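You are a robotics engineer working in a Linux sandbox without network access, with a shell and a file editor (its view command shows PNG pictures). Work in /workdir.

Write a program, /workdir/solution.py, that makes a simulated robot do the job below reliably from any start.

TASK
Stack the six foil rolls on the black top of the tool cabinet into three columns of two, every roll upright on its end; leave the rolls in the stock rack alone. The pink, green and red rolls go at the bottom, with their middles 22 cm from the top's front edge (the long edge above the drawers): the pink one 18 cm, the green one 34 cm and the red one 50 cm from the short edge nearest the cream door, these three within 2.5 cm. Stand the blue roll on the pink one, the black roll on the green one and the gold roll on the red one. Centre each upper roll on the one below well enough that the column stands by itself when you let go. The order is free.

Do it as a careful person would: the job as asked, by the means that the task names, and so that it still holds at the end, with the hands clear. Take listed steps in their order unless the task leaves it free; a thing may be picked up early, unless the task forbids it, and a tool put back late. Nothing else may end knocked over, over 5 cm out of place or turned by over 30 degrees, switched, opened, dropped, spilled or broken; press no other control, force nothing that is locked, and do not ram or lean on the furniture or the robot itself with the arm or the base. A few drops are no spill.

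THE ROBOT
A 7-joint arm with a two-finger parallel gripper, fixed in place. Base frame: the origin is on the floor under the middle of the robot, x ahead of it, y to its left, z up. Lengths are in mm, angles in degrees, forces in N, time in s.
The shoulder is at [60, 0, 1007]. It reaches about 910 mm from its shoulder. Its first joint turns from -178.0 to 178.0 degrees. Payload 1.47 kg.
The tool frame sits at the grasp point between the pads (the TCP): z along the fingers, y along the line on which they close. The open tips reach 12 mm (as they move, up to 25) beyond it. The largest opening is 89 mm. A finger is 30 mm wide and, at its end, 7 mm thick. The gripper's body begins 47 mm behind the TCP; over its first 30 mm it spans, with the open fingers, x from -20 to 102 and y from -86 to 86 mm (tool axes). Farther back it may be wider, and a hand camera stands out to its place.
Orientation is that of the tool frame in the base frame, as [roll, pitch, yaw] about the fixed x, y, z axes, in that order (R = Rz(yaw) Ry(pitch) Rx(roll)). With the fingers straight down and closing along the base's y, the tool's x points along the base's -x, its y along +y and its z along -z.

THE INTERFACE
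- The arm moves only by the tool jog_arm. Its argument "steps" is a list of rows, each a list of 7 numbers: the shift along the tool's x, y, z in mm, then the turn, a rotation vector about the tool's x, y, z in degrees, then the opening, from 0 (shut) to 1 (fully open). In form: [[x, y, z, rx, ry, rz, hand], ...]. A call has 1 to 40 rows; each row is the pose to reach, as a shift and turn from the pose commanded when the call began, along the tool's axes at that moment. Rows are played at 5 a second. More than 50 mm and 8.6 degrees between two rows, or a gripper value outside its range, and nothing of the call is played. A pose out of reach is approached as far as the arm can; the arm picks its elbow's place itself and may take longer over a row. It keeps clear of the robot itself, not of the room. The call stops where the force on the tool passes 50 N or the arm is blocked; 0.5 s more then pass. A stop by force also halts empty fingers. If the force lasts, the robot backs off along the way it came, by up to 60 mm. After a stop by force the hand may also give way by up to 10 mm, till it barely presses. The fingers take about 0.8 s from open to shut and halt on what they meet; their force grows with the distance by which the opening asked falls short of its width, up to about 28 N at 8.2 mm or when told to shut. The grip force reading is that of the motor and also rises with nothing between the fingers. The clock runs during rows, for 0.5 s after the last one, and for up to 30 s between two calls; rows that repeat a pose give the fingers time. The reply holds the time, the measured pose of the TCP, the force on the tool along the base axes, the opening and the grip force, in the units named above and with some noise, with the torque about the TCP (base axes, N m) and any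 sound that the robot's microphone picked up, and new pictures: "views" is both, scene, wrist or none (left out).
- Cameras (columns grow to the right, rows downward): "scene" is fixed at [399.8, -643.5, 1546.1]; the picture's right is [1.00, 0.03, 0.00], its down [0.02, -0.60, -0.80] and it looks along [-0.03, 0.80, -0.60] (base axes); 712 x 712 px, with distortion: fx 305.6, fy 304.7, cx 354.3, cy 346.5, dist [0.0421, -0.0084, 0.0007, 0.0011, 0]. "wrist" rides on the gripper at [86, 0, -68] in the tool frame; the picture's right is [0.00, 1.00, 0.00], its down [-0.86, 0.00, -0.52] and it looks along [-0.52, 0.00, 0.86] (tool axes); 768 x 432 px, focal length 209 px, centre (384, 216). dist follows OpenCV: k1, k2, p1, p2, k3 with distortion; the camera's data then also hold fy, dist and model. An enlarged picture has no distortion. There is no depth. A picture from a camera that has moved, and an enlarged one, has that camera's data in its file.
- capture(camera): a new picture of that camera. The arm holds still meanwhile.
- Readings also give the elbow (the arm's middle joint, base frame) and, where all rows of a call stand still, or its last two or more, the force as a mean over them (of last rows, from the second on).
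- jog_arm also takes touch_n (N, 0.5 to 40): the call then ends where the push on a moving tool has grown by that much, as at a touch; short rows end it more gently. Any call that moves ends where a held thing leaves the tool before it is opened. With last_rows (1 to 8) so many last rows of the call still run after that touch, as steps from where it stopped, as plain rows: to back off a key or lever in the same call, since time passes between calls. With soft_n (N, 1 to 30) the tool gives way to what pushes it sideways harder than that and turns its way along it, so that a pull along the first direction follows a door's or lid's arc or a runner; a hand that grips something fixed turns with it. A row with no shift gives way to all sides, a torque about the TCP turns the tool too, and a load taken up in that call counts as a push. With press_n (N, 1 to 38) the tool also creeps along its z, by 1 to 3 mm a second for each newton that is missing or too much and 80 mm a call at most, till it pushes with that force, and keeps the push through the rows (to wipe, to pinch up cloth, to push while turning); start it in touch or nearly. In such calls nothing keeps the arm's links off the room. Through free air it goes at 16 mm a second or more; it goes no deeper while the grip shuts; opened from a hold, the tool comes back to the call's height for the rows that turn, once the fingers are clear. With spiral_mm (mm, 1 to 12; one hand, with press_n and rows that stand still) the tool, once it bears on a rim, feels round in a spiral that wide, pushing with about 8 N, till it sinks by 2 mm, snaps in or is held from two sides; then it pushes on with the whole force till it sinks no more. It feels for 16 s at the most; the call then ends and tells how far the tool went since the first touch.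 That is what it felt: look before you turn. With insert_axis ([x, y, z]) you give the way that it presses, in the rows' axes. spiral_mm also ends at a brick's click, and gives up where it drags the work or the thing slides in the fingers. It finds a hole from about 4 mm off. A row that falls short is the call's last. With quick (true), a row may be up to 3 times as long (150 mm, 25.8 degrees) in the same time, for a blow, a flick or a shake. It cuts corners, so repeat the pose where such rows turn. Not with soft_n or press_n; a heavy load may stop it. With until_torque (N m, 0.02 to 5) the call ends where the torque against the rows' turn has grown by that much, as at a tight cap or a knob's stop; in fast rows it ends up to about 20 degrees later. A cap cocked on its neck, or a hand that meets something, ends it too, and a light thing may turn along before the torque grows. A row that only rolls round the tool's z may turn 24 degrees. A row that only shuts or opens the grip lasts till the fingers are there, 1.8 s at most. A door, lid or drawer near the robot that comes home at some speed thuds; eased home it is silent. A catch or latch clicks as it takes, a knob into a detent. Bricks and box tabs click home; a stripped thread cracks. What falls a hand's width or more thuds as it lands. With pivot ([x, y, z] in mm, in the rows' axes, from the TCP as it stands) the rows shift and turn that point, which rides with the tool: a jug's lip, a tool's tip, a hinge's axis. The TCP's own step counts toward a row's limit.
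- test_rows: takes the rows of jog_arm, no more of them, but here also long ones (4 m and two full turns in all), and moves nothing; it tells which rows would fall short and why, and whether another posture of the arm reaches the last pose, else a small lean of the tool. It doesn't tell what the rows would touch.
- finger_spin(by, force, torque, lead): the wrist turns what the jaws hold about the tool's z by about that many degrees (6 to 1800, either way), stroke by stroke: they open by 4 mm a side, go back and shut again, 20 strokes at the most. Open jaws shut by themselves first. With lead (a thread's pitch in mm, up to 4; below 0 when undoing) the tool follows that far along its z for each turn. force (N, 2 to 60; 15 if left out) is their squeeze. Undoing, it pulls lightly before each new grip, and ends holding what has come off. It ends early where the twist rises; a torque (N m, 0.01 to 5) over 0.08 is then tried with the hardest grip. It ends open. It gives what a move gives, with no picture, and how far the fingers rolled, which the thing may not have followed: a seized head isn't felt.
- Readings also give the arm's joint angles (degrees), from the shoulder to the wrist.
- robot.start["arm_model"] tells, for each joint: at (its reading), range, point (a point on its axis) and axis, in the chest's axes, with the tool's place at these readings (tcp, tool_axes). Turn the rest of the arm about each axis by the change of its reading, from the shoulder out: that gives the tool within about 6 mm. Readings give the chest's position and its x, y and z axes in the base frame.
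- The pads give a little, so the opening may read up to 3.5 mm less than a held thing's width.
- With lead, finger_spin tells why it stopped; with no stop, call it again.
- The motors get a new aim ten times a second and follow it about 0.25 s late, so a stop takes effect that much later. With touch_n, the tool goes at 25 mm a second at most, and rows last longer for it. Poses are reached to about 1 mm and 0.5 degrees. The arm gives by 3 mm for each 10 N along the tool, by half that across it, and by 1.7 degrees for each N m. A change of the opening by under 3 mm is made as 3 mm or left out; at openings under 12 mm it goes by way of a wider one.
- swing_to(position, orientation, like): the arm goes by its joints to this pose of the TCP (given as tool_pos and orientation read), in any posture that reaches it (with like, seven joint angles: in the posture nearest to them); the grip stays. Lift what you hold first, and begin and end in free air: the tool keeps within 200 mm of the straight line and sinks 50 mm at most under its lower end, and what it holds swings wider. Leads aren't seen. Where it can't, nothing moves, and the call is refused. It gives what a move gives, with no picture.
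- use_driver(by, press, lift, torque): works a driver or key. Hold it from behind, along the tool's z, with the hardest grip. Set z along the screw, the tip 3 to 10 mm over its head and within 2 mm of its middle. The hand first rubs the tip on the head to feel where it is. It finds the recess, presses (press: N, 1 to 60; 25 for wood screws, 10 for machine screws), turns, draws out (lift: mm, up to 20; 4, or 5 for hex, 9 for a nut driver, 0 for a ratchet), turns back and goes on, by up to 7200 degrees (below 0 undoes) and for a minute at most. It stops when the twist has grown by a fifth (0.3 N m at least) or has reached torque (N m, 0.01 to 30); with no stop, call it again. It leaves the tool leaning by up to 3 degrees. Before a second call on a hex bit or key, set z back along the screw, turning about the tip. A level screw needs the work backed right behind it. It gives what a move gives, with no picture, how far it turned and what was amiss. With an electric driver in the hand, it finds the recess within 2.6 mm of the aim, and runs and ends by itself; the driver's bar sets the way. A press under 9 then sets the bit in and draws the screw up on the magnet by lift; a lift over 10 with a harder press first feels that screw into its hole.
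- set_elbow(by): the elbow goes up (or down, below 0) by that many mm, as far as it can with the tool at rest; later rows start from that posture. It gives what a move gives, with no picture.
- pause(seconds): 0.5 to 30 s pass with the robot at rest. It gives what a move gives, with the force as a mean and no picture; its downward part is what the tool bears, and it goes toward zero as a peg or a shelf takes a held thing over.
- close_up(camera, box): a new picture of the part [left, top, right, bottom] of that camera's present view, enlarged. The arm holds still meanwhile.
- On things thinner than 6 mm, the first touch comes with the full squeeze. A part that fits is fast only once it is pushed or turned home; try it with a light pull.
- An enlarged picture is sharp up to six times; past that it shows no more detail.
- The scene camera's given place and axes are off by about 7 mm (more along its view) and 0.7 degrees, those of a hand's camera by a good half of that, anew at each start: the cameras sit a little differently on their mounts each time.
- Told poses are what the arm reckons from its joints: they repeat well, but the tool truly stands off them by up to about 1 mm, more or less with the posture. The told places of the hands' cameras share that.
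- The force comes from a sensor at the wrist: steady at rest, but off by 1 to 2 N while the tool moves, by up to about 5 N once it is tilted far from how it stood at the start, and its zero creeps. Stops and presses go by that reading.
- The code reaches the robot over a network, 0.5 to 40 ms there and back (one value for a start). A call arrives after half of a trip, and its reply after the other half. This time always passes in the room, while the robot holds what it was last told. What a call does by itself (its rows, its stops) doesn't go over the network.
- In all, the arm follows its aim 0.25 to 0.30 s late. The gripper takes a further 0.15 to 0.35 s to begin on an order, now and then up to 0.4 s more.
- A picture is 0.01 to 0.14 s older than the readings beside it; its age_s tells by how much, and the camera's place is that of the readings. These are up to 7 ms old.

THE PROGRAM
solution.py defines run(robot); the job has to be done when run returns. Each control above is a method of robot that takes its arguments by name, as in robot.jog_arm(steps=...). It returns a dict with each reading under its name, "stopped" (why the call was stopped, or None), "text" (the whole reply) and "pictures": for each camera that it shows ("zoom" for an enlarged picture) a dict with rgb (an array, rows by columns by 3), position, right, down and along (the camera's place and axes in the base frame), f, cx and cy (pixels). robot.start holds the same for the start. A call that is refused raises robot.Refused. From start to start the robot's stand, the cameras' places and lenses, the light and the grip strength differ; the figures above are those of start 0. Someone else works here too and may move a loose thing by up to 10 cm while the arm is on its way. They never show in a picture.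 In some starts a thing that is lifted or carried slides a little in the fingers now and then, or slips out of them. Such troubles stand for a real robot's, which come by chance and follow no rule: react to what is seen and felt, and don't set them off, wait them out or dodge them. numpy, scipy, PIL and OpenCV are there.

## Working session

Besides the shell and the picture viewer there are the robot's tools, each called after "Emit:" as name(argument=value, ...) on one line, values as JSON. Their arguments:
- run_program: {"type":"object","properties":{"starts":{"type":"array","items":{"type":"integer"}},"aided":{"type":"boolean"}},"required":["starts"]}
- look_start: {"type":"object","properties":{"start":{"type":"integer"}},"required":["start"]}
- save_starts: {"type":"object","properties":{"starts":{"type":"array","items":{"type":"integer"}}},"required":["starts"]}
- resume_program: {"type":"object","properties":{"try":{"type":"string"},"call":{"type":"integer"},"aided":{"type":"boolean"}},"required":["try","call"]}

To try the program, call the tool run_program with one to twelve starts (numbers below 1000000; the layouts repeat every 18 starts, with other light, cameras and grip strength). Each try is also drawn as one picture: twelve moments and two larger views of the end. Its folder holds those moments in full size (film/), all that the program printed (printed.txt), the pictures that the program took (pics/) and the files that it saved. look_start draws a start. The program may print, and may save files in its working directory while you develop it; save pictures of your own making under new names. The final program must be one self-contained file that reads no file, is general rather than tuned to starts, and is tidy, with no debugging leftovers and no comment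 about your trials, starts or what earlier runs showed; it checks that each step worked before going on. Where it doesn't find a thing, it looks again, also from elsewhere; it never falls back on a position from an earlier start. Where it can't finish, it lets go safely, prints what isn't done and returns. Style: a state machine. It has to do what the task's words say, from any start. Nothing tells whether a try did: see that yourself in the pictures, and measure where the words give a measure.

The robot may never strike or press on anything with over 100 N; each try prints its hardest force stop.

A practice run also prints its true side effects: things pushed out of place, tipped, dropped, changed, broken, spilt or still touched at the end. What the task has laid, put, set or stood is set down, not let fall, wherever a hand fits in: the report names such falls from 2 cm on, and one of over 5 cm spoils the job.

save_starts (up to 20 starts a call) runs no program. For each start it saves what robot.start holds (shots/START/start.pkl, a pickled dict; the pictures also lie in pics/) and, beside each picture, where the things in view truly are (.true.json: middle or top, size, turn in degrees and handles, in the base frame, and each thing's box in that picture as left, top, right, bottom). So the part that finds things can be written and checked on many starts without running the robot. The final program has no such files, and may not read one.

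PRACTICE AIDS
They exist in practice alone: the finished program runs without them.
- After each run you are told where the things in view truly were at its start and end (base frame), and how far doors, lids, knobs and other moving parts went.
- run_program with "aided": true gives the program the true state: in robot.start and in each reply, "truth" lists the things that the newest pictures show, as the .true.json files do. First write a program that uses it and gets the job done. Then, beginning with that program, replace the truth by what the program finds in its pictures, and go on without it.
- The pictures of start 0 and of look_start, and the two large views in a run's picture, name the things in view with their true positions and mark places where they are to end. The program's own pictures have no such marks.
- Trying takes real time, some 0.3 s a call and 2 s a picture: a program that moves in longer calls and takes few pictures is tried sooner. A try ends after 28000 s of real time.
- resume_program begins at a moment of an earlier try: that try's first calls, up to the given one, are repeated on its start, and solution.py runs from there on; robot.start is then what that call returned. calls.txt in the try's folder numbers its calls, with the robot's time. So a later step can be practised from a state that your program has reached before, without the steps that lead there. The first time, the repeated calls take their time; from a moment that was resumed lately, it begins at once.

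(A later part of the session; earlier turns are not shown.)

```bash
cd /workdir && wc -l dev/*.py && cat dev/build.sh && cat dev/head.py dev/vision.py
```

```text
    73 dev/aided1.py
    82 dev/aided2.py
    73 dev/aided3.py
    32 dev/drop.py
    21 dev/events.py
    79 dev/head.py
    31 dev/kin.py
    30 dev/lyingtest.py
   415 dev/machine.py
    11 dev/mont.py
   251 dev/motion.py
    35 dev/plantest.py
    23 dev/replay.py
    12 dev/show.py
  1442 dev/sol.py
    10 dev/sub.py
     6 dev/summ.py
    64 dev/trace.py
   395 dev/vision.py
   302 dev/world.py
  3387 total
cd /workdir; cat dev/head.py dev/vision.py dev/motion.py dev/world.py dev/machine.py > dev/sol.py; cp dev/sol.py solution.py
[ -n "$1" ] && for f in "$@"; do cat dev/$f.py >> solution.py; done; python3 -m py_compile solution.py
"""Stack six foil rolls on the tool cabinet into three columns of two.

The wrist camera finds the rolls by the card cores in their ends, the black top by its
outline and the cream door by its colour. A state machine then moves one roll at a time,
looks at the result and picks the next move from what it has seen.

Lengths are in mm, angles in degrees, forces in N, all in the robot's base frame.
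"""
from collections import Counter
from dataclasses import dataclass
from functools import cached_property, lru_cache
from itertools import islice, product

import cv2
import numpy as np
from scipy.ndimage import gaussian_filter1d
from scipy.optimize import least_squares
from scipy.spatial.transform import Rotation

# The job: lower roll, upper roll, distance from the short edge nearest the door.
COLUMNS = (("pink", "blue", 180.0), ("green", "black", 340.0), ("red", "gold", 500.0))
FROM_FRONT = 220.0
COLOURS = tuple(name for column in COLUMNS for name in column[:2])

# The things.
ROLL_LENGTH = 125.0
ROLL_RADII = (22.0, 37.0)
CORE_INNER, CORE_OUTER = 12.7, 15.7
RIM_WIDTH = 5.0          # how far the top's rim stands out beyond its dark area

# The hand. Tilted outward by TILT it reaches far, and its camera looks straight down.
TILT = 35.0
OPEN_WIDTH = 89.0
PALM_DEPTH = 47.0

# The way of working.
LIFT = 30.0              # room under a carried roll
ROOMY, TIGHT = 16.0, 5.0  # the clearance that is sought, and the least that will do
CROWDED = 100.0          # rolls closer than this, middle to middle, hinder the hand
FREE_SPEED, CARRY_SPEED = 160.0, 90.0
MAX_TROUBLES, MAX_PLANS = 15, 80
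MAX_LOOKS = 12           # at any one roll that lies on its side

UP = np.array([0.0, 0.0, 1.0])


class Trouble(Exception):
    """A step did not work; the robot makes itself safe, looks again and goes on."""


class Stuck(Exception):
    """There is no way to go on."""


def unit(vectors):
    return vectors / (np.linalg.norm(vectors, axis=-1, keepdims=True) + 1e-9)


def heading_vector(angle):
    return np.array([np.cos(np.radians(angle)), np.sin(np.radians(angle)), 0.0])


def heading_of(vector):
    return float(np.degrees(np.arctan2(vector[1], vector[0])))


def wrapped(angle):
    return (angle + 180.0) % 360.0 - 180.0


def apart(a, b):
    """The level distance between two points."""
    return float(np.linalg.norm((a - b)[:2]))


def at_height(point, z):
    return np.array([point[0], point[1], z])


# ---------------------------------------------------------------- seeing

class View:
    """A wrist picture, its pose corrected by the mount's error (turn in degrees, shift)."""

    def __init__(self, picture, mount):
        told = np.column_stack([picture["right"], picture["down"], picture["along"]])
        self.picture = picture
        self.axes = told @ Rotation.from_rotvec(mount[:3], degrees=True).as_matrix()
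        self.origin = np.asarray(picture["position"]) + told @ mount[3:]
        self.focal = picture["f"]
        self.centre = np.array([picture["cx"], picture["cy"]]) - 0.5

    @cached_property
    def rgb(self):
        """The picture, balanced so that most of it is grey."""
        rgb = self.picture["rgb"].astype(np.float32)
        some = cv2.resize(rgb, None, fx=0.125, fy=0.125, interpolation=cv2.INTER_AREA).reshape(-1, 3)
        some = some[(some.max(1) < 250) & (some.min(1) > 15)]
        return rgb / np.median(some / some.mean(1, keepdims=True), axis=0) if len(some) else rgb

    def project(self, points):
        local = (points - self.origin) @ self.axes
        return self.centre + self.focal * local[..., :2] / np.maximum(local[..., 2:], 1e-3)

    def rays(self, pixels):
        flat = (pixels - self.centre) / self.focal
        return np.concatenate([flat, np.ones_like(flat[..., :1])], -1) @ self.axes.T

    def on_level(self, pixels, z):
        rays = self.rays(pixels)
        return self.origin + rays * (z - self.origin[2]) / np.minimum(rays[..., 2:], -0.05)

    def shows(self, points, border=0):
        pixels = self.project(points)
        return ((pixels >= border) & (pixels < np.array(self.rgb.shape[1::-1]) - border)).all(-1)

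    def sample(self, points):
        """The picture's colours at a two-dimensional array of points."""
        pixels = np.clip(self.project(points), -10, 2000).astype(np.float32)
        return cv2.remap(self.rgb, pixels[..., 0], pixels[..., 1],
                         cv2.INTER_CUBIC, borderMode=cv2.BORDER_REPLICATE).clip(0)


@dataclass
class Sighting:
    """The upper end of an upright roll in one picture."""
    colour: str          # None where glare or shade hides it
    point: np.ndarray    # its middle, on the level that was searched
    pixel: np.ndarray
    height: float        # its height as judged from the core's apparent size
    stretch: float       # 1 where the end is level, more where it leans toward the camera
    radius: float
    quality: float


def level_grid(middle, half, pitch):
    steps = np.arange(-half, half + pitch / 2, pitch)
    x, y = np.meshgrid(middle[0] + steps, middle[1] + steps)
    return np.stack([x, y, np.full_like(x, middle[2])], -1)


def edge_directions(image, noise):
    """Cosine and sine of twice the direction in which the colour changes, 0 where it hardly does."""
    gx = cv2.Sobel(image, cv2.CV_32F, 1, 0) / 8
    gy = cv2.Sobel(image, cv2.CV_32F, 0, 1) / 8
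    tensor = cv2.GaussianBlur(np.dstack([(gx * gx - gy * gy).sum(2), (2 * gx * gy).sum(2),
                                         (gx * gx + gy * gy).sum(2)]), (0, 0), 0.8)
    return np.moveaxis(tensor[..., :2] / (tensor[..., 2:] + np.float32(noise)), 2, 0)


def ring_candidates(view, middle, half, pitch=1.5):
    """Places on a level where the edges run round in a circle of the core's size."""
    grid = level_grid(middle, half, pitch)
    cosine, sine = edge_directions(cv2.GaussianBlur(view.sample(grid), (0, 0), 0.8), 12.0) * view.shows(grid)
    reach = int(CORE_OUTER / pitch) + 3
    x, y = np.meshgrid(*[np.arange(-reach, reach + 1) * pitch] * 2)
    band = np.exp(-0.5 * ((np.hypot(x, y) - (CORE_INNER + CORE_OUTER) / 2) / 2.0) ** 4)
    band /= band.sum()
    angle = 2 * np.arctan2(y, x)
    score = cv2.filter2D(cosine, -1, band * np.cos(angle)) + cv2.filter2D(sine, -1, band * np.sin(angle))
    peaks = (score > 0.4) & (score == cv2.dilate(score, np.ones((15, 15))))
    return grid[peaks][np.argsort(-score[peaks])][:30]


def polar_patch(view, point, radii):
    angles = np.linspace(0, 2 * np.pi, 48, endpoint=False)
    spokes = np.column_stack([np.cos(angles), np.sin(angles), 0 * angles])
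    return spokes[:, :2], view.sample(point + spokes[:, None] * radii[:, None])


def fit_core(view, point):
    """Fit the core's two edges.

    Gives the middle, the relative size across the line of sight, the stretch along it,
    and the share of spokes that agree.
    """
    nominal = np.array([CORE_INNER, CORE_OUTER])
    radii = np.arange(5.0, 26.0, 0.2)
    pixel = np.linalg.norm(point - view.origin) / view.focal
    blur = 0.35 * max(pixel, 1.0) / 0.2

    def rises(patch, edges, blur):
        """Along each spoke: the step from hole to card, and that from card to foil."""
        slope = gaussian_filter1d(patch, blur, axis=1, order=1)
        card, foil = (patch[:, np.abs(radii - r).argmin()] for r in (edges.mean(), edges[1] + 3))
        brighter = unit(card) * ((foil - card) * unit(card)).sum(1, keepdims=True).clip(0)
        return [(slope * unit(change)[:, None]).sum(2).clip(0) for change in (card, foil - card - brighter)]

    def starts():
        for shift in (0.0, -1.5, 1.5, -3.0, 3.0) if pixel < 0.8 else (0.0,):
            start = point + shift * unit((point - view.origin) * [1, 1, 0])
            _, patch = polar_patch(view, start, radii)
            for edges in nominal * np.arange(0.82, 1.19, 0.04)[:, None]:
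                inner, outer = (np.sqrt(rise[:, np.abs(radii - edge).argmin()]).mean()
                                for rise, edge in zip(rises(patch, edges, max(blur, 3.5)), edges))
                yield inner * outer, start, edges

    _, point, edges = max(starts(), key=lambda start: start[0])
    for window in (2.2, 1.8, 1.4, 1.4):
        spokes, patch = polar_patch(view, point, radii)
        oval = 2 * (spokes @ unit((point - view.origin)[:2])) ** 2 - 1
        rows, misses, weights = [], [], []
        for k, rise in enumerate(rises(patch, edges, blur)):
            offset = radii - edges[k]
            near = np.abs(offset) <= window
            peak = rise[:, near].max(1) + 1e-6
            sharp = (rise[:, near] / peak[:, None]) ** 8 + 1e-9
            misses.append(sharp @ offset[near] / sharp.sum(1))
            weights.append(np.minimum(peak / (np.median(peak) + 0.1), 1.0))
            rows.append(np.column_stack([spokes, np.tile(np.eye(2)[k], (len(spokes), 1)), oval]))
        rows, misses, weights = np.vstack(rows), np.concatenate(misses), np.concatenate(weights)
        trust = weights
        for _ in range(4):
            step = np.linalg.lstsq(rows * trust[:, None], misses * trust, rcond=None)[0]
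            left = misses - rows @ step
            trust = weights / np.hypot(1, left / 0.4)
        point[:2] += step[:2].clip(-window, window)
        edges = (edges + step[2:4]).clip(8.0, 22.0)
    agree = np.mean((np.abs(left) < 0.7) & (weights > 0.2)) * (2.2 < edges[1] - edges[0] < 7.5)
    across, along = edges.mean() - step[4], edges.mean() + step[4]
    return point, across / nominal.mean(), along / across, float(agree)


def foil_colours(colours):
    """For each coloured foil, which of these white-balanced colours could be it."""
    hsv = cv2.cvtColor(colours.astype(np.float32).reshape(1, -1, 3) / 255, cv2.COLOR_RGB2HSV)
    hue, saturation, _ = np.moveaxis(hsv.reshape(colours.shape), -1, 0)
    return {
        "gold": (hue > 30) & (hue < 68) & (saturation > 0.4),
        "green": (hue > 105) & (hue < 175) & (saturation > 0.4),
        "blue": (hue > 200) & (hue < 250) & (saturation > 0.5),
        "red": ((hue > 335) | (hue < 15)) & (saturation > 0.7),
        "pink": (hue > 300) & (saturation > 0.15) & (saturation <= 0.7),
    }


def name_colour(face, core):
    """The foil's colour, from the colours round a roll's end and that of its core."""
    vivid = np.ptp(face, axis=1) > 0.2 * core.max()
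    votes = {name: (fits & vivid).mean() for name, fits in foil_colours(face).items()}
    votes["black"] = np.mean(~vivid & (face.max(1) < 0.7 * core.max()))
    name = max(votes, key=votes.get)
    return name if votes[name] > 0.45 else None


def read_end(view, guess):
    """Measure the roll's end that is near the guess, if there is one."""
    point, scale, stretch, quality = fit_core(view, guess)
    if quality < 0.6 or not 0.85 < scale < 1.18 or not 0.8 < stretch < 1.15 or not view.shows(point, 6):
        return None
    radii = np.arange(0.0, 40.0, 0.5)
    _, patch = polar_patch(view, point, radii * scale)
    profile = np.median(patch, axis=0)
    hole = profile[radii < CORE_INNER - 3].mean(0)
    core = profile[np.abs(radii - (CORE_INNER + CORE_OUTER) / 2) < 0.8].mean(0)
    if core.sum() < 1.15 * hole.sum() or core[0] < 1.05 * core[2] or core[1] < 0.97 * core[2]:
        return None
    colour = name_colour(patch[:, (radii > CORE_OUTER + 3) & (radii < ROLL_RADII[0] + 1)].mean(1), core)
    edge = np.median(np.linalg.norm(gaussian_filter1d(patch, 1.5, axis=1, order=1), axis=2), axis=0)
    outer = (radii >= ROLL_RADII[0]) & (radii <= ROLL_RADII[1])
    height = view.origin[2] + (point[2] - view.origin[2]) / scale
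    return Sighting(colour, point, view.project(point), height, stretch,
                    radii[outer][edge[outer].argmax()], quality)


def find_ends(view, middle, half, expected=()):
    """All roll ends that lie on the level of `middle`, up to `half` from it or where expected."""
    guesses = [*ring_candidates(view, middle, half), *(point for point in expected if view.shows(point))]
    found = (read_end(view, guess) for guess in guesses)
    return distinct([end for end in found if end])


def distinct(ends):
    kept = []
    for end in sorted(ends, key=lambda e: -e.quality):
        if all(np.linalg.norm(end.pixel - other.pixel) > 6 for other in kept):
            kept.append(end)
    return kept


def find_group(view):
    """The most varied group of upright rolls at one height, that height being unknown."""
    ends = []
    for depth in np.geomspace(170, 480, 9):
        ends += find_ends(view, view.origin - depth * UP, 1.5 * depth)
    ends = distinct([end for end in ends if end.colour])
    best = {}
    for seed in ends:
        place = view.on_level(seed.pixel, seed.height)
        group = {}
        for end in sorted(ends, key=lambda e: -np.linalg.norm(e.pixel - seed.pixel)):
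            near = np.linalg.norm(view.on_level(end.pixel, seed.height) - place) < 450
            if near and abs(end.height - seed.height) < 0.1 * (view.origin[2] - seed.height):
                group[end.colour] = end
        if len(group) > len(best):
            best = group
    if not best:
        return {}
    z = np.median([end.height for end in best.values()])
    return {name: view.on_level(end.pixel, z) for name, end in best.items()}


def calibrate(records, places):
    """Fit the camera mount's error and the rolls' places to (picture, colour, pixel) records."""
    names = list(places)

    def misses(x):
        points = dict(zip(names, x[6:].reshape(-1, 3)))
        seen = [View(picture, x[:6]).project(points[name]) - pixel for picture, name, pixel in records]
        heights = x[8::3]
        return np.concatenate([np.ravel(seen) / 0.4, x[:3] / 1.0, x[3:6] / 8.0,
                               (heights - heights.mean()) / 1.0])

    x = np.concatenate([np.zeros(6), *(places[name] for name in names)])
    for loss, scale in (("soft_l1", 3.0), ("cauchy", 2.0)):
        x = least_squares(misses, x, loss=loss, f_scale=scale, x_scale="jac", max_nfev=60).x
    error = 0.4 * np.median(np.abs(misses(x)[:2 * len(records)]))
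    return x[:6], dict(zip(names, x[6:].reshape(-1, 3))), error


@dataclass
class Top:
    """The black top: `along` runs with its long edges, `across` from the front to the back."""
    middle: np.ndarray
    along: np.ndarray
    across: np.ndarray
    half: np.ndarray

    def local(self, points):
        return (points - self.middle) @ np.column_stack([self.along, self.across])

    def point(self, along, across):
        return self.middle + along * self.along + across * self.across

    def inside(self, points):
        """How far the points are inside the top's outline."""
        return (self.half - np.abs(self.local(points))).min(-1)


def find_top(view, feet, shoulder):
    """The dark rectangle that the rolls with these feet stand on, if all its edges show."""
    pitch = 2.0
    grid = level_grid(np.mean(feet, axis=0), 640, pitch)
    grey = cv2.GaussianBlur(view.sample(grid).mean(2), (0, 0), 1.0)
    distance = np.min([np.linalg.norm(grid - foot, axis=2) for foot in feet], axis=0)
    around = (distance > 40) & (distance < 90)
    dark = view.shows(grid) & (grey < 1.5 * np.median(grey[around]))
    dark = cv2.morphologyEx(dark.astype(np.uint8), cv2.MORPH_OPEN, np.ones((7, 7), np.uint8))
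    _, labels = cv2.connectedComponents(dark)
    if not dark[around].any():
        return None
    region = grid[labels == np.bincount(labels[around & (dark > 0)]).argmax()]

    def cover(angle):
        counts, edges = np.histogram(region @ heading_vector(angle), 260,
                                     range=np.array([-650, 650]) + region.mean(0) @ heading_vector(angle))
        return gaussian_filter1d(counts.astype(float), 1.0), edges

    angle = max(np.arange(0.0, 90.0, 1.0),
                key=lambda a: sum((np.diff(cover(a + turn)[0]) ** 2).sum() for turn in (0, 90)))
    spans = []
    for turn in (0, 90):
        counts, edges = cover(angle + turn)
        full = np.flatnonzero(counts > 0.4 * counts.max())
        spans.append([edges[full[0]], edges[full[-1] + 1]])
    spans = np.array(spans)

    for _ in range(2):
        axes = [heading_vector(angle), heading_vector(angle + 90)]
        middle = spans[0].mean() * axes[0] + spans[1].mean() * axes[1] + grid[0, 0, 2] * UP
        half = np.diff(spans)[:, 0] / 2
        twist = []
        for k in (0, 1):
            for side, sign in enumerate((-1, 1)):
                run = np.cross(UP, sign * axes[k])
                line = fit_edge(view, middle + sign * half[k] * axes[k], sign * axes[k], run, half[1 - k])
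                if line is None:
                    return None
                spans[k, side] += sign * line[0]
                twist.append((-np.degrees(line[1]), half[1 - k] ** 3))
        middle = spans[0].mean() * axes[0] + spans[1].mean() * axes[1] + grid[0, 0, 2] * UP
        half = np.diff(spans)[:, 0] / 2
        angle += np.average([t for t, _ in twist], weights=[w for _, w in twist])
        spans = np.array([middle @ heading_vector(angle + 90 * k) + np.array([-1, 1]) * half[k]
                          for k in (0, 1)])
    across = heading_vector(angle + 90 * half.argmin())
    across *= np.sign(across @ (middle - shoulder))
    return Top(middle, np.cross(across, UP), across, np.sort(half)[::-1])


def fit_edge(view, middle, outward, run, half):
    """Offset and slope of the line at which the black gives way to the rim."""
    stations = np.linspace(-half + 20, half - 20, 60)
    offsets = np.arange(-30.0, 30.0, 0.5)
    points = middle + stations[:, None, None] * run + offsets[:, None] * outward
    colours = gaussian_filter1d(view.sample(points), 1.5, axis=1)
    grey = colours.mean(2)
    black = np.median(grey[:, :24])
    bright = grey > 1.5 * black
    first = bright.argmax(1)
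    plain = np.ptp(colours[:, :24].mean(1) - np.median(colours[:, :24], axis=(0, 1)), axis=1) < 0.3 * black
    good = bright.any(1) & (first > 24) & plain & view.shows(points).all(1)
    if good.sum() < 15:
        return None
    x, y = stations[good], offsets[first[good]]
    line = least_squares(lambda p: p[0] + p[1] * x / half - y, [np.median(y), 0.0], loss="cauchy").x
    if np.sum(np.abs(line[0] + line[1] * x / half - y) < 2.5) < 15:
        return None
    return line[0], line[1] / half


def find_lying(view, top, colour, radius, hidden):
    """The score, middle and axis of a roll that lies on the top; `hidden` are solids in the way."""
    pitch = 2.0
    grid = top.point(*(steps[..., None] for steps in np.meshgrid(
        *(np.arange(-half - 30, half + 30, pitch) for half in top.half)))) + radius * UP
    pixels = view.project(grid)
    blocked = np.zeros(view.rgb.shape[:2], np.uint8)
    for solid in hidden:
        ahead = solid[(solid - view.origin) @ view.axes[:, 2] > 10]
        if len(ahead) > 2:
            cv2.fillConvexPoly(blocked, cv2.convexHull(view.project(ahead).astype(np.int32)), 1)
    blocked = cv2.remap(cv2.dilate(blocked, np.ones((7, 7), np.uint8)), pixels.astype(np.float32), None,
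                        cv2.INTER_NEAREST, borderValue=1) > 0
    on_mat = ~blocked & (top.inside(view.on_level(pixels, top.middle[2])) > 14)
    if on_mat.sum() < 2000:
        return None
    image = cv2.GaussianBlur(view.sample(grid), (0, 0), 1.0)
    grey, chroma = image.mean(2), np.ptp(image, axis=2)
    mat = np.median(grey[on_mat])
    if colour == "black":
        foil = on_mat * (chroma < 0.3 * mat) * np.clip((1.0 - grey / mat) / 0.25, 0, 1)
    else:
        foil = foil_colours(image)[colour] & (chroma > 0.2 * mat) & ~blocked & (top.inside(grid) > 0)
    foil = foil.astype(np.float32)
    evidence = np.maximum(foil, on_mat & (grey > 1.9 * mat))
    cosine, sine = edge_directions(image, (0.03 * mat) ** 2) * on_mat

    x, y = np.meshgrid(*[np.arange(-45, 46) * pitch] * 2)
    angles = np.radians(np.arange(0, 180, 5))
    scores = []
    for angle in angles:
        past_end = np.abs(x * np.cos(angle) + y * np.sin(angle)) - ROLL_LENGTH / 2
        past_side = np.abs(y * np.cos(angle) - x * np.sin(angle)) - radius
        beyond = np.maximum(past_end, past_side)
        body, border = beyond < 0, (beyond > 3) & (beyond < 14)
        outline = np.exp(-0.5 * (beyond / 3.0) ** 2) * np.sign(past_end - past_side)
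        score = (cv2.filter2D(evidence, -1, body / body.sum() - 0.6 * border / border.sum())
                 + cv2.filter2D(np.cos(2 * angle) * cosine + np.sin(2 * angle) * sine, -1,
                                outline / np.abs(outline).sum()))
        scores.append(score * (cv2.filter2D(foil, -1, body / body.sum()) > 0.2))
    scores = np.array(scores) * (top.inside(grid) > radius - 10)
    if scores.max() < 0.75:
        return None
    best = grid[np.unravel_index(scores.argmax(), scores.shape)[1:]]
    weights = (scores - 0.92 * scores.max()).clip(0) * (np.linalg.norm(grid - best, axis=2) < 30)
    angle = np.angle(weights.sum((1, 2)) @ np.exp(2j * angles)) / 2
    middle = np.average(grid.reshape(-1, 3), axis=0, weights=weights.sum(0).ravel())
    return scores.max(), middle, np.cos(angle) * top.along + np.sin(angle) * top.across


def cream_on_sides(view, top):
    """How much cream paint shows beyond the top's ends: against `along`, and with it."""
    image = cv2.GaussianBlur(view.picture["rgb"].astype(np.float32), (0, 0), 2.0)[::4, ::4]
    light = image.min(2)
    white = np.median(image[(light > np.percentile(light, 60)) & (image.max(2) < 250)], axis=0)
    red, green, blue = np.moveaxis(image / white + 1e-3, 2, 0)
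    cream = (red > 0.55) & (np.abs(green / red - 0.985) < 0.045) & (np.abs(blue / red - 0.82) < 0.09)
    cream = cv2.erode(cream.astype(np.uint8), np.ones((3, 3), np.uint8)) > 0
    pixels = 4.0 * np.argwhere(cream)[:, ::-1]
    along = top.local(view.on_level(pixels, top.middle[2]))[:, 0]
    return np.array([np.sum(along < -top.half[0]), np.sum(along > top.half[0])])
```

```bash
cd /workdir && cat dev/motion.py dev/world.py
```

```text
# ---------------------------------------------------------------- shapes and poses

def aim(heading, tilt=TILT):
    """The hand with its camera toward the heading and its fingers tilted that way from straight down."""
    return Rotation.from_euler("ZYX", [heading, -tilt, 180.0], degrees=True)


@dataclass
class Pose:
    point: np.ndarray
    turn: Rotation

    def raised(self, by):
        return Pose(self.point + by * UP, self.turn)

    def place(self, points):
        return self.point + self.turn.apply(points)

    def gap(self, other):
        return np.linalg.norm(other.point - self.point), np.degrees((self.turn.inv() * other.turn).magnitude())

    def toward(self, other, share):
        turn = Rotation.from_rotvec(share * (self.turn.inv() * other.turn).as_rotvec())
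        return Pose(self.point + share * (other.point - self.point), self.turn * turn)


def along_path(poses):
    """Poses at short steps on the straight legs between these."""
    steps = [poses[0]]
    for start, end in zip(poses, poses[1:]):
        distance, angle = start.gap(end)
        count = int(max(distance / 18, angle / 7)) + 1
        steps += [start.toward(end, (k + 1) / count) for k in range(count)]
    return steps


@lru_cache
def hand_parts(width):
    """Points on the boxes that enclose fingers, links, body, camera and wrist, in the tool's axes."""
    half = width / 2
    paired = [((-15, 15), (half, half + 12), (-25, 21)),
              ((-14, 14), (half - 5, half + 25), (-50, -25)),
              ((-10, 10), (50, 56 + 0.68 * half), (-95, -47))]
    boxes = paired + [(x, (-y[1], -y[0]), z) for x, y, z in paired] + [
        ((-21, 21), (-52, 52), (-80, -PALM_DEPTH)), ((-36, 36), (-52, 52), (-145, -80)),
        ((-65, -30), (-20, 20), (-122, -78)), ((70, 104), (-18, 18), (-88, -48)),
        ((-45, 45), (-55, 55), (-290, -145)), ((-125, -45), (-65, 65), (-295, -200))]
    parts = []
    for box in boxes:
        spacing = 20 if box[2][0] > -200 else 36
        ticks = [np.linspace(low, high, int(np.ceil((high - low) / spacing)) + 1) for low, high in box]
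        points = np.array(list(product(*ticks)))
        parts.append(points[(np.isclose(points[..., None], np.array(box))).any((1, 2))])
    return parts


def hand_points(poses, width):
    shape = np.vstack(hand_parts(round(width)))
    return np.vstack([pose.place(shape) for pose in poses])


@dataclass
class Roll:
    middle: np.ndarray
    axis: np.ndarray
    radius: float

    @property
    def upright(self):
        return self.axis[2] > 0.7

    @property
    def end(self):
        return self.middle + self.axis * ROLL_LENGTH / 2

    @property
    def foot(self):
        return self.middle - self.axis * ROLL_LENGTH / 2

    def surface(self):
        side = unit(np.cross(self.axis, [0.3, 0.5, 0.8]))
        angles = np.linspace(0, 2 * np.pi, 14, endpoint=False)[:, None]
        ring = self.radius * (np.cos(angles) * side + np.sin(angles) * np.cross(self.axis, side))
        return np.vstack([ring + centre for centre in np.linspace(self.foot, self.end, 5)])

    def distance(self, points):
        """The least distance from the points to the roll; below 0 where one is inside."""
        offsets = points - self.middle
        axial = offsets @ self.axis
        radial = np.sqrt(np.maximum((offsets * offsets).sum(-1) - axial * axial, 0)) - self.radius
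        axial = np.abs(axial) - ROLL_LENGTH / 2
        return (np.hypot(radial.clip(0), axial.clip(0)) + np.minimum(np.maximum(radial, axial), 0)).min()


@dataclass
class Hold:
    """How a roll sits in the hand: the hand's tilt at which it is plumb, and its upper end in the tool's axes."""
    tilt: float
    end: np.ndarray
    radius: float

    @classmethod
    def planned(cls, tilt, radius, spare):
        """As deep as leaves `spare` between the roll's edge and the palm."""
        angle = np.radians(abs(tilt))
        depth = (PALM_DEPTH - spare - radius * np.sin(angle)) / np.cos(angle)
        return cls(tilt, aim(0, tilt).inv().apply(depth * UP), radius)

    @property
    def axis(self):
        return aim(0, self.tilt).inv().apply(UP)

    @property
    def depth(self):
        return float(self.end @ self.axis)

    @property
    def roll(self):
        return Roll(self.end - self.axis * ROLL_LENGTH / 2, self.axis, self.radius)

    def pose(self, foot, heading):
        turn = aim(heading, self.tilt)
        return Pose(foot + ROLL_LENGTH * UP - turn.apply(self.end), turn)


def first_good(options, clearance):
    """The first option with ample clearance, else the one with the most if that will do."""
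    best, most = None, TIGHT
    for option in options:
        room = clearance(option)
        if room >= ROOMY:
            return option
        if room > most + (1.0 if best is not None else 0.0):
            best, most = option, room
    return best


# ---------------------------------------------------------------- moving

class Arm:
    """Moves in the base frame, each checked against the readings."""

    def __init__(self, robot):
        self.robot = robot
        self.reading = robot.start
        self.opening = 1.0
        model = robot.start["arm_model"]
        joints, forward = np.array(model["point"]), -np.array(model["axis"][6])
        self.shoulder = np.array(robot.start["chest position"]) + joints[1]
        self.span = np.linalg.norm(joints[3] - joints[1]) + np.linalg.norm(joints[5] - joints[3])
        wrist = joints[5] - model["tcp"]
        self.wrist_back = abs(wrist @ forward)
        self.wrist_aside = np.linalg.norm(np.cross(wrist, forward))

    @property
    def pose(self):
        return Pose(np.array(self.reading["tool_pos"]),
                    Rotation.from_euler("xyz", self.reading["orientation"], degrees=True))

    @property
    def heading(self):
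        return heading_of(self.pose.turn.apply([0, 1, 0])) + 90.0

    @property
    def width(self):
        return self.reading["gripper_width"]

    @property
    def holding(self):
        return self.opening == 0.0 and self.width > 8.0

    def bearing(self, point):
        return heading_of(point - self.shoulder)

    def reaches(self, pose):
        forward = pose.turn.apply(UP)
        wrist = pose.point - self.wrist_back * forward - self.shoulder
        axial = wrist @ forward
        aside = np.linalg.norm(wrist - axial * forward) - self.wrist_aside
        return 200.0 < np.hypot(axial, aside) < self.span - 25.0

    def pulled_in(self, pose):
        """The pose, brought toward the shoulder until it is in reach."""
        inward = -heading_vector(self.bearing(pose.point))
        nearer = (Pose(pose.point + by * inward, pose.turn) for by in range(0, 400, 10))
        return next((other for other in nearer if self.reaches(other)), pose)

    def rows(self, poses):
        here = self.pose
        back = here.turn.inv()
        return [[*map(float, back.apply(pose.point - here.point)),
                 *map(float, (back * pose.turn).as_rotvec(degrees=True)), self.opening] for pose in poses]

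    def jog(self, rows, **options):
        self.reading = self.robot.jog_arm(steps=rows, views="none", **options)
        return self.reading["stopped"]

    def move(self, goal, speed=FREE_SPEED):
        """Go straight to the pose, easing in and out."""
        here = self.pose
        distance, angle = here.gap(goal)
        if distance < 0.8 and angle < 0.8:
            return
        count = int(max(distance / speed * 5, angle / speed * 30)) + 2
        if count > 38:
            self.move(here.toward(goal, 0.5), speed)
            self.move(goal, speed)
            return
        shares = np.append(np.linspace(0, 1, count + 1)[1:], 1.0)
        stopped = self.jog(self.rows([here.toward(goal, s * s * (3 - 2 * s)) for s in shares]))
        distance, angle = self.pose.gap(goal)
        if stopped or distance > 10 or angle > 4:
            raise Trouble(f"the arm did not get there ({stopped})")

    def feel(self, goal, speed, force):
        """Go slowly toward the pose; tells whether something was touched on the way."""
        here = self.pose
        count = min(int(here.gap(goal)[0] / speed * 5) + 1, 40)
        steps = [here.toward(goal, (k + 1) / count) for k in range(count)]
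        return bool(self.jog(self.rows(steps), touch_n=force))

    def can_follow(self, poses):
        return "every row is in reach" in self.robot.test_rows(steps=self.rows(poses))["text"]

    def grip(self, opening):
        self.opening = opening
        self.jog([[0.0] * 6 + [opening]] * 2)

    def untwist(self):
        """Roll the hand until its camera faces away from the shoulder, unwinding the last joint."""
        twist = self.bearing(self.pose.point) - self.heading
        twist += 360 * round((self.reading["joint angles"][6] - twist) / 360)
        count = int(abs(twist) / 18) + 1
        if self.jog([[0.0] * 5 + [-twist * (k + 1) / count, self.opening] for k in range(count)]):
            raise Trouble("the hand could not be turned")

    def settle_elbow(self):
        """Bring the elbow into the upright plane through shoulder and hand, if it is far from it."""
        joints, pose = self.reading["joint angles"], self.pose
        like = [self.bearing(pose.point), joints[1], 0.0, joints[3], 0.0, joints[5], 0.0]
        if abs(joints[0] - like[0]) > 20:
            try:
                self.reading = self.robot.swing_to(position=self.reading["tool_pos"], like=like,
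                                                   orientation=self.reading["orientation"])
            except self.robot.Refused:
                pass

    def picture(self):
        return self.robot.capture(camera="wrist")["pictures"]["wrist"]


# ---------------------------------------------------------------- knowing and planning

class Scene:
    """What is known of the top and the rolls, and the moves that fit in between them."""

    def __init__(self, arm, top, door_side, rolls):
        self.arm = arm
        self.top = top
        self.rolls = rolls
        self.radii = {name: roll.radius for name, roll in rolls.items()}
        self.goals = {lower: top.point(door_side * (top.half[0] + RIM_WIDTH - distance),
                                       FROM_FRONT - top.half[1] - RIM_WIDTH)
                      for lower, _, distance in COLUMNS}
        self.tries = Counter()
        self.setbacks = 0        # failed steps in a row; each brings another turn of the hand

    @property
    def z(self):
        return self.top.middle[2]

    def stand(self, name, foot):
        self.rolls[name] = Roll(foot + UP * ROLL_LENGTH / 2, UP, self.radii.get(name, ROLL_RADII[1]))

    def note(self, view, held=None):
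        """Take in the upright rolls that a picture shows; gives their names."""
        ends = []
        for z in self.z + ROLL_LENGTH * np.array([1, 2]):
            if view.origin[2] - z > 45:
                half = min(1.6 * (view.origin[2] - z), self.top.half[0] + 60)
                middle = self.top.middle if half > 300 else view.origin
                expected = [roll.end for name, roll in self.rolls.items()
                            if name != held and abs(roll.end[2] - z) < 5]
                ends += find_ends(view, at_height(middle, z), max(half, 60), expected)
        seen = set()
        for end in sorted(ends, key=lambda e: (round(e.point[2]), -e.quality)):
            name, foot = end.colour, end.point - ROLL_LENGTH * UP
            if name in (None, held, *seen) or self.top.inside(foot) < 10:
                continue
            slant = apart(foot, view.origin) / (view.origin[2] - end.point[2])
            known = self.rolls.get(name)
            bearer = next((other for other in self.rolls if self.load_on(other) == name), None)
            if foot[2] > self.z + ROLL_LENGTH / 2 and not any(
                    np.linalg.norm(roll.end - foot) < roll.radius for roll in self.rolls.values()):
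                if bearer is None or bearer in seen:
                    continue
                self.stand(bearer, at_height(foot, self.z))
            seen.add(name)
            self.radii.setdefault(name, end.radius)
            if (known is None or not known.upright or slant < 0.5
                    or np.linalg.norm(known.foot - foot) > 6 * (1 + slant)):
                self.stand(name, foot)
        return seen

    def note_lying(self, looks, name):
        """Look for this roll on its side in (picture, hand's pose) pairs; tells whether it was found."""
        radius = self.radii.get(name, np.mean(ROLL_RADII))
        others = [roll.surface() for other, roll in self.rolls.items() if other != name]
        matches = (find_lying(view, self.top, name, radius,
                              others + [pose.place(part) for part in hand_parts(OPEN_WIDTH)[:7]])
                   for view, pose in looks)
        best = max(filter(None, matches), key=lambda match: match[0], default=None)
        if best:
            self.rolls[name] = Roll(best[1], best[2], radius)
        return bool(best)

    def places(self):
        return {name: roll.middle for name, roll in self.rolls.items()}

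    def changed_from(self, places):
        return any(name not in places or np.linalg.norm(roll.middle - places[name]) > 8
                   for name, roll in self.rolls.items())

    def load_on(self, name):
        """The roll that stands on this one, if any."""
        below = self.rolls[name]
        return next((other for other, roll in self.rolls.items() if below.upright and roll.upright
                     and other != name and np.linalg.norm(roll.foot - below.end) < below.radius), None)

    def placed(self, lower):
        roll = self.rolls.get(lower)
        return (roll is not None and roll.upright
                and np.linalg.norm(roll.foot - self.goals[lower]) < (9 if self.tries[lower] < 3 else 16))

    def stacked(self, lower, upper):
        return (self.placed(lower) and self.load_on(lower) == upper and apart(
            self.rolls[upper].foot, self.rolls[lower].end) < (6 if self.tries[upper] < 3 else 12))

    def undone(self):
        left = [f"the {lower} roll is not in its place" for lower, _, _ in COLUMNS if not self.placed(lower)]
        return left + [f"the {upper} roll is not centred on the {lower} one"
                       for lower, upper, _ in COLUMNS if not self.stacked(lower, upper)]

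    def neighbours(self, name, place):
        """The other rolls that are close enough to a place to hinder the hand there."""
        return [other for other, roll in self.rolls.items() if other != name and apart(roll.middle, place) < CROWDED]

    def wanted_moves(self):
        """(roll, where its foot is to go, the roll that bears it) for each move that would help, best first."""
        standing = [name for name, roll in self.rolls.items() if roll.upright]
        free = [name for name in standing if not self.load_on(name)]
        ranked = [(0, name, None, None) for name in self.rolls if name not in standing]

        def aside(rank, names):
            return [(rank, name, None, None) for name in names if name in free and self.tries[name] < 8]

        for lower, upper, _ in COLUMNS:
            if lower not in standing or self.stacked(lower, upper):
                continue
            foot, goal = self.rolls[lower].foot, self.goals[lower]
            if not self.placed(lower):
                crowd = self.neighbours(lower, goal)
                ranked += [(3 if crowd else 1, lower, goal, None)] * (lower in free) + aside(2, crowd)
            elif upper in free and self.load_on(lower) in (None, upper):
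                crowd = self.neighbours(upper, self.rolls[upper].foot)
                ranked += [(4 if crowd else 5, upper, self.rolls[lower].end, lower)]
                ranked += aside(6, [upper]) + aside(7, set(crowd) - {lower})
            ranked += aside(7, self.neighbours(lower, foot))
        ranked.sort(key=lambda move: (move[0], self.top.local(self.rolls[move[1]].middle)[1]))
        return [move[1:] for move in ranked]

    def clearance(self, poses, width, ignore=(), hold=None):
        """The least room for the hand, and the roll that it holds, along a path."""
        steps = along_path(poses)
        if not all(self.arm.reaches(step) for step in steps):
            return -np.inf
        hand = hand_points(steps, width)
        along, across = np.abs(self.top.local(hand)[:, 0]), self.top.local(hand)[:, 1]
        beside = along[across > -self.top.half[1] - 50]
        over_rim = self.top.inside(hand) < 8
        rooms = [self.top.half[1] + 25 - across.max(), self.top.half[0] + 85 - beside.max(initial=0),
                 (hand[:, 2] - self.z - 15 * over_rim).min() * 4]
        if hold:
            shape = hold.roll.surface()
            hand = np.vstack([hand] + [step.place(shape) for step in steps])
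        return min(rooms + [roll.distance(hand) for name, roll in self.rolls.items() if name not in ignore])

    def overhead(self, pose):
        """Above the pose and above all rolls, as nearly as the arm reaches."""
        highest = max([self.z + ROLL_LENGTH] + [roll.end[2] for roll in self.rolls.values()])
        z = max(highest + 60, self.z + ROLL_LENGTH + 130, pose.point[2])
        return self.arm.pulled_in(Pose(at_height(pose.point, z), pose.turn))

    def way_down(self, pose):
        """From overhead by way of a pose right above it to the pose."""
        near = pose.raised(75 if self.arm.reaches(pose.raised(75)) else 50)
        return [self.overhead(near), near, pose]

    def headings(self, point):
        liked = (0, 20, -20, 40, -40)[self.setbacks % 5]
        turns = sorted(range(-80, 81, 10), key=lambda turn: abs(turn - liked))
        return [self.arm.bearing(point) + turn for turn in turns]

    def spots(self, near, name):
        """Free places to stand a roll: those off the columns' places first, and of them the nearest."""
        grid = [self.top.point(*local) for local in product(
            *(np.linspace(55 - half, half - 55, int(half / 22)) for half in self.top.half))]
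        others = [roll for other, roll in self.rolls.items() if other != name]
        free = [spot for spot in grid if apart(spot, self.arm.shoulder) < 680
                and all(roll.distance(spot[None] + 20 * UP) > 75 for roll in others)]
        return sorted(free, key=lambda spot: (self.crowds_a_goal(spot), apart(spot, near)))

    def crowds_a_goal(self, spot):
        return any(apart(spot, goal) < CROWDED + 6 for goal in self.goals.values())

    def plan_grasps(self, name):
        """A hold and a heading with which the upright roll can be taken, for each tilt that has one."""
        roll = self.rolls[name]
        for tilt in TILT + np.array([*((12, 0) if self.setbacks % 3 == 2 else (0, 12)), -7, -15, 24]):
            for spare in (6.0, 13.0, 20.0):
                hold = Hold.planned(tilt, roll.radius, spare)
                heading = first_good(self.headings(roll.foot), lambda h: self.clearance(
                    self.way_down(hold.pose(roll.foot, h)), OPEN_WIDTH, [name]))
                if heading is not None:
                    yield hold, heading
                    break

    def plan_route(self, name, hold, foot, heading, goal, bearer):
        """Stations (foot, heading) from `foot` to just over `goal`, low where there is room."""
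        def room_at_goal(h):
            landing = hold.pose(goal, h)
            return min(self.clearance(self.way_down(landing), OPEN_WIDTH, [name]),
                       self.clearance([landing], 2 * hold.radius, [name, bearer], hold))

        last = first_good(self.headings(goal), room_at_goal)
        if last is None:
            return None
        start, over = at_height(foot, max(foot[2], self.z + LIFT)), goal + LIFT * UP
        shifting = apart(start, goal) < 25 and start[2] > goal[2] - 10
        entry = over - 70 * heading_vector(last) if bearer and not shifting else over
        above_all = max((roll.end[2] for other, roll in self.rolls.items() if other != name), default=self.z)

        def routes():
            vias = [self.top.point(*local) for local in product(
                *(np.linspace(45 - half, half - 45, int(half / 25)) for half in self.top.half))]
            vias.sort(key=lambda via: apart(start, via) + 1.5 * apart(via, entry))
            direct = apart(start, entry)
            near = [via for via in vias if apart(start, via) + apart(via, entry) < direct + 260]
            for via in ([start] + near[:40] if direct < 220 or not bearer else near[:40] + [start]):
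                share = apart(start, via) / (apart(start, via) + apart(via, entry) + 1e-6)
                turned = heading + share * wrapped(last - heading)
                yield [(at_height(via, start[2]), turned), (at_height(via, max(start[2], entry[2])), turned),
                       (at_height(entry, max(start[2], entry[2])), last), (entry, last), (over, last)]

        def room(stations):
            return self.clearance([hold.pose(*station) for station in stations], 2 * hold.radius, [name], hold)

        route = None
        if min(room([(start, heading)]), room([(entry, last), (over, last)])) > TIGHT:
            route = first_good(routes(), lambda stations: room([(start, heading), *stations]))
        if route is None:
            z = max(above_all + LIFT, start[2], entry[2])
            lofty = [(at_height(start, z), heading), (at_height(entry, z), last), (entry, last), (over, last)]
            route = first_good([lofty], room)
        if route is None:
            return None
        stations = [(foot, heading), (start, heading), *route]
        return [b for a, b in zip(stations, stations[1:]) if np.linalg.norm(b[0] - a[0]) > 8 or b is route[-1]]

    def plan_move(self, name, goal, bearer, keep_free=None):
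        """A checked move of an upright roll; with no goal, away from the points `keep_free` or the goals."""
        roll = self.rolls[name]

        def out_of_the_way(spot):
            if keep_free is None:
                return apart(spot, roll.foot) > 30 and not self.crowds_a_goal(spot)
            return Roll(spot + UP * ROLL_LENGTH / 2, UP, roll.radius).distance(keep_free) > 25

        places = [goal] if goal is not None else list(filter(out_of_the_way, self.spots(roll.foot, name)))
        for hold, heading in self.plan_grasps(name):
            for place in places[:24:3]:
                if self.plan_route(name, hold, roll.foot + LIFT * UP, heading, place, bearer):
                    return Move(name, hold, heading, place, bearer)
        return None

    def lying_grasps(self, name):
        """Poses and holds with which a lying roll could be taken near one end if no other roll were there."""
        roll = self.rolls[name]
        bearing = self.arm.bearing(roll.middle)
        axes = sorted((roll.axis, -roll.axis), key=lambda axis: -axis @ heading_vector(bearing))
        for skew, lean, axis, tilt in product((0, 20, -20), (0, 15, -15, 28, -28), axes, (45, 35, 55, 25)):
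            heading = heading_of(axis) + skew
            if abs(wrapped(heading - bearing)) > 125:
                continue
            planned = Hold.planned(tilt - 90, roll.radius, 10.0)
            depth = min(planned.depth, 30.0)
            turn = Rotation.from_rotvec(lean * heading_vector(heading), degrees=True) * aim(heading, tilt)
            for rise in (4.0, 9.0, 14.0):
                grasp = Pose(roll.middle + (depth - ROLL_LENGTH / 2) * axis + rise * UP, turn)
                if self.clearance(self.way_down(grasp), OPEN_WIDTH, self.rolls) > TIGHT:
                    end = depth * planned.axis - turn.inv().apply(rise * UP)
                    yield grasp, Hold(planned.tilt, end, roll.radius)
                    break

    def plan_standing_up(self, name):
        """The move that stands a lying roll up or, where others are in the way, one that makes room for it."""
        options, counts = [], Counter()
        for grasp, hold in self.lying_grasps(name):
            swept = hand_points(along_path(self.way_down(grasp)), OPEN_WIDTH)
            near = [other for other, roll in self.rolls.items() if other != name and roll.distance(swept) < 8]
            in_the_way = tuple(dict.fromkeys(filter(None, [*map(self.load_on, near), *near])))
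            counts[in_the_way] += 1
            if all(self.rolls[other].upright for other in near) and counts[in_the_way] <= (2 if near else 8):
                options.append((in_the_way, grasp, hold, swept))
        for in_the_way, grasp, hold, swept in sorted(options, key=lambda option: len(option[0]))[:14]:
            moves = ((self.plan_move(other, None, None, swept) for other in in_the_way if not self.load_on(other))
                     if in_the_way else [self.plan_turning(name, grasp, hold)])
            move = next(filter(None, moves), None)
            if move:
                return move
        return None

    def plan_turning(self, name, grasp, hold):
        """From the grasp of a lying roll: up, across, and turned upright over a free spot."""
        width = 2 * hold.radius
        side = 1 if heading_vector(self.arm.bearing(grasp.point)) @ grasp.turn.apply([0, 1, 0]) >= 0 else -1
        spots = [spot for spot in self.spots(grasp.point, name) if apart(spot, self.arm.shoulder) < 620]
        for spot, twist in product(spots[::3], (120, 95, 145)):
            heading = self.arm.bearing(spot) + side * twist
            if self.clearance(self.way_down(hold.pose(spot, heading)), OPEN_WIDTH, [name]) < 12:
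                continue
            over = hold.pose(spot + LIFT * UP, heading)
            for z in self.z + np.array([130, 190, 250, 310]):
                aloft = at_height(over.point, z)
                path = [grasp, grasp.raised(40), self.arm.pulled_in(Pose(at_height(grasp.point, z), grasp.turn)),
                        Pose(aloft, grasp.turn), Pose(aloft, over.turn), over]
                if (self.clearance(path[2:], width, [name], hold) > 12
                        and self.clearance(path[1:3], width, [name], hold) > 3
                        and self.arm.can_follow(self.way_down(grasp) + path[1:])):
                    return Move(name, hold, heading, spot, None, path)
        return None


@dataclass
class Move:
    name: str
    hold: Hold
    heading: float
    goal: np.ndarray
    bearer: str = None       # the roll that is to bear this one
    path: list = None        # for a lying roll: the poses from the grasp to over the goal
```

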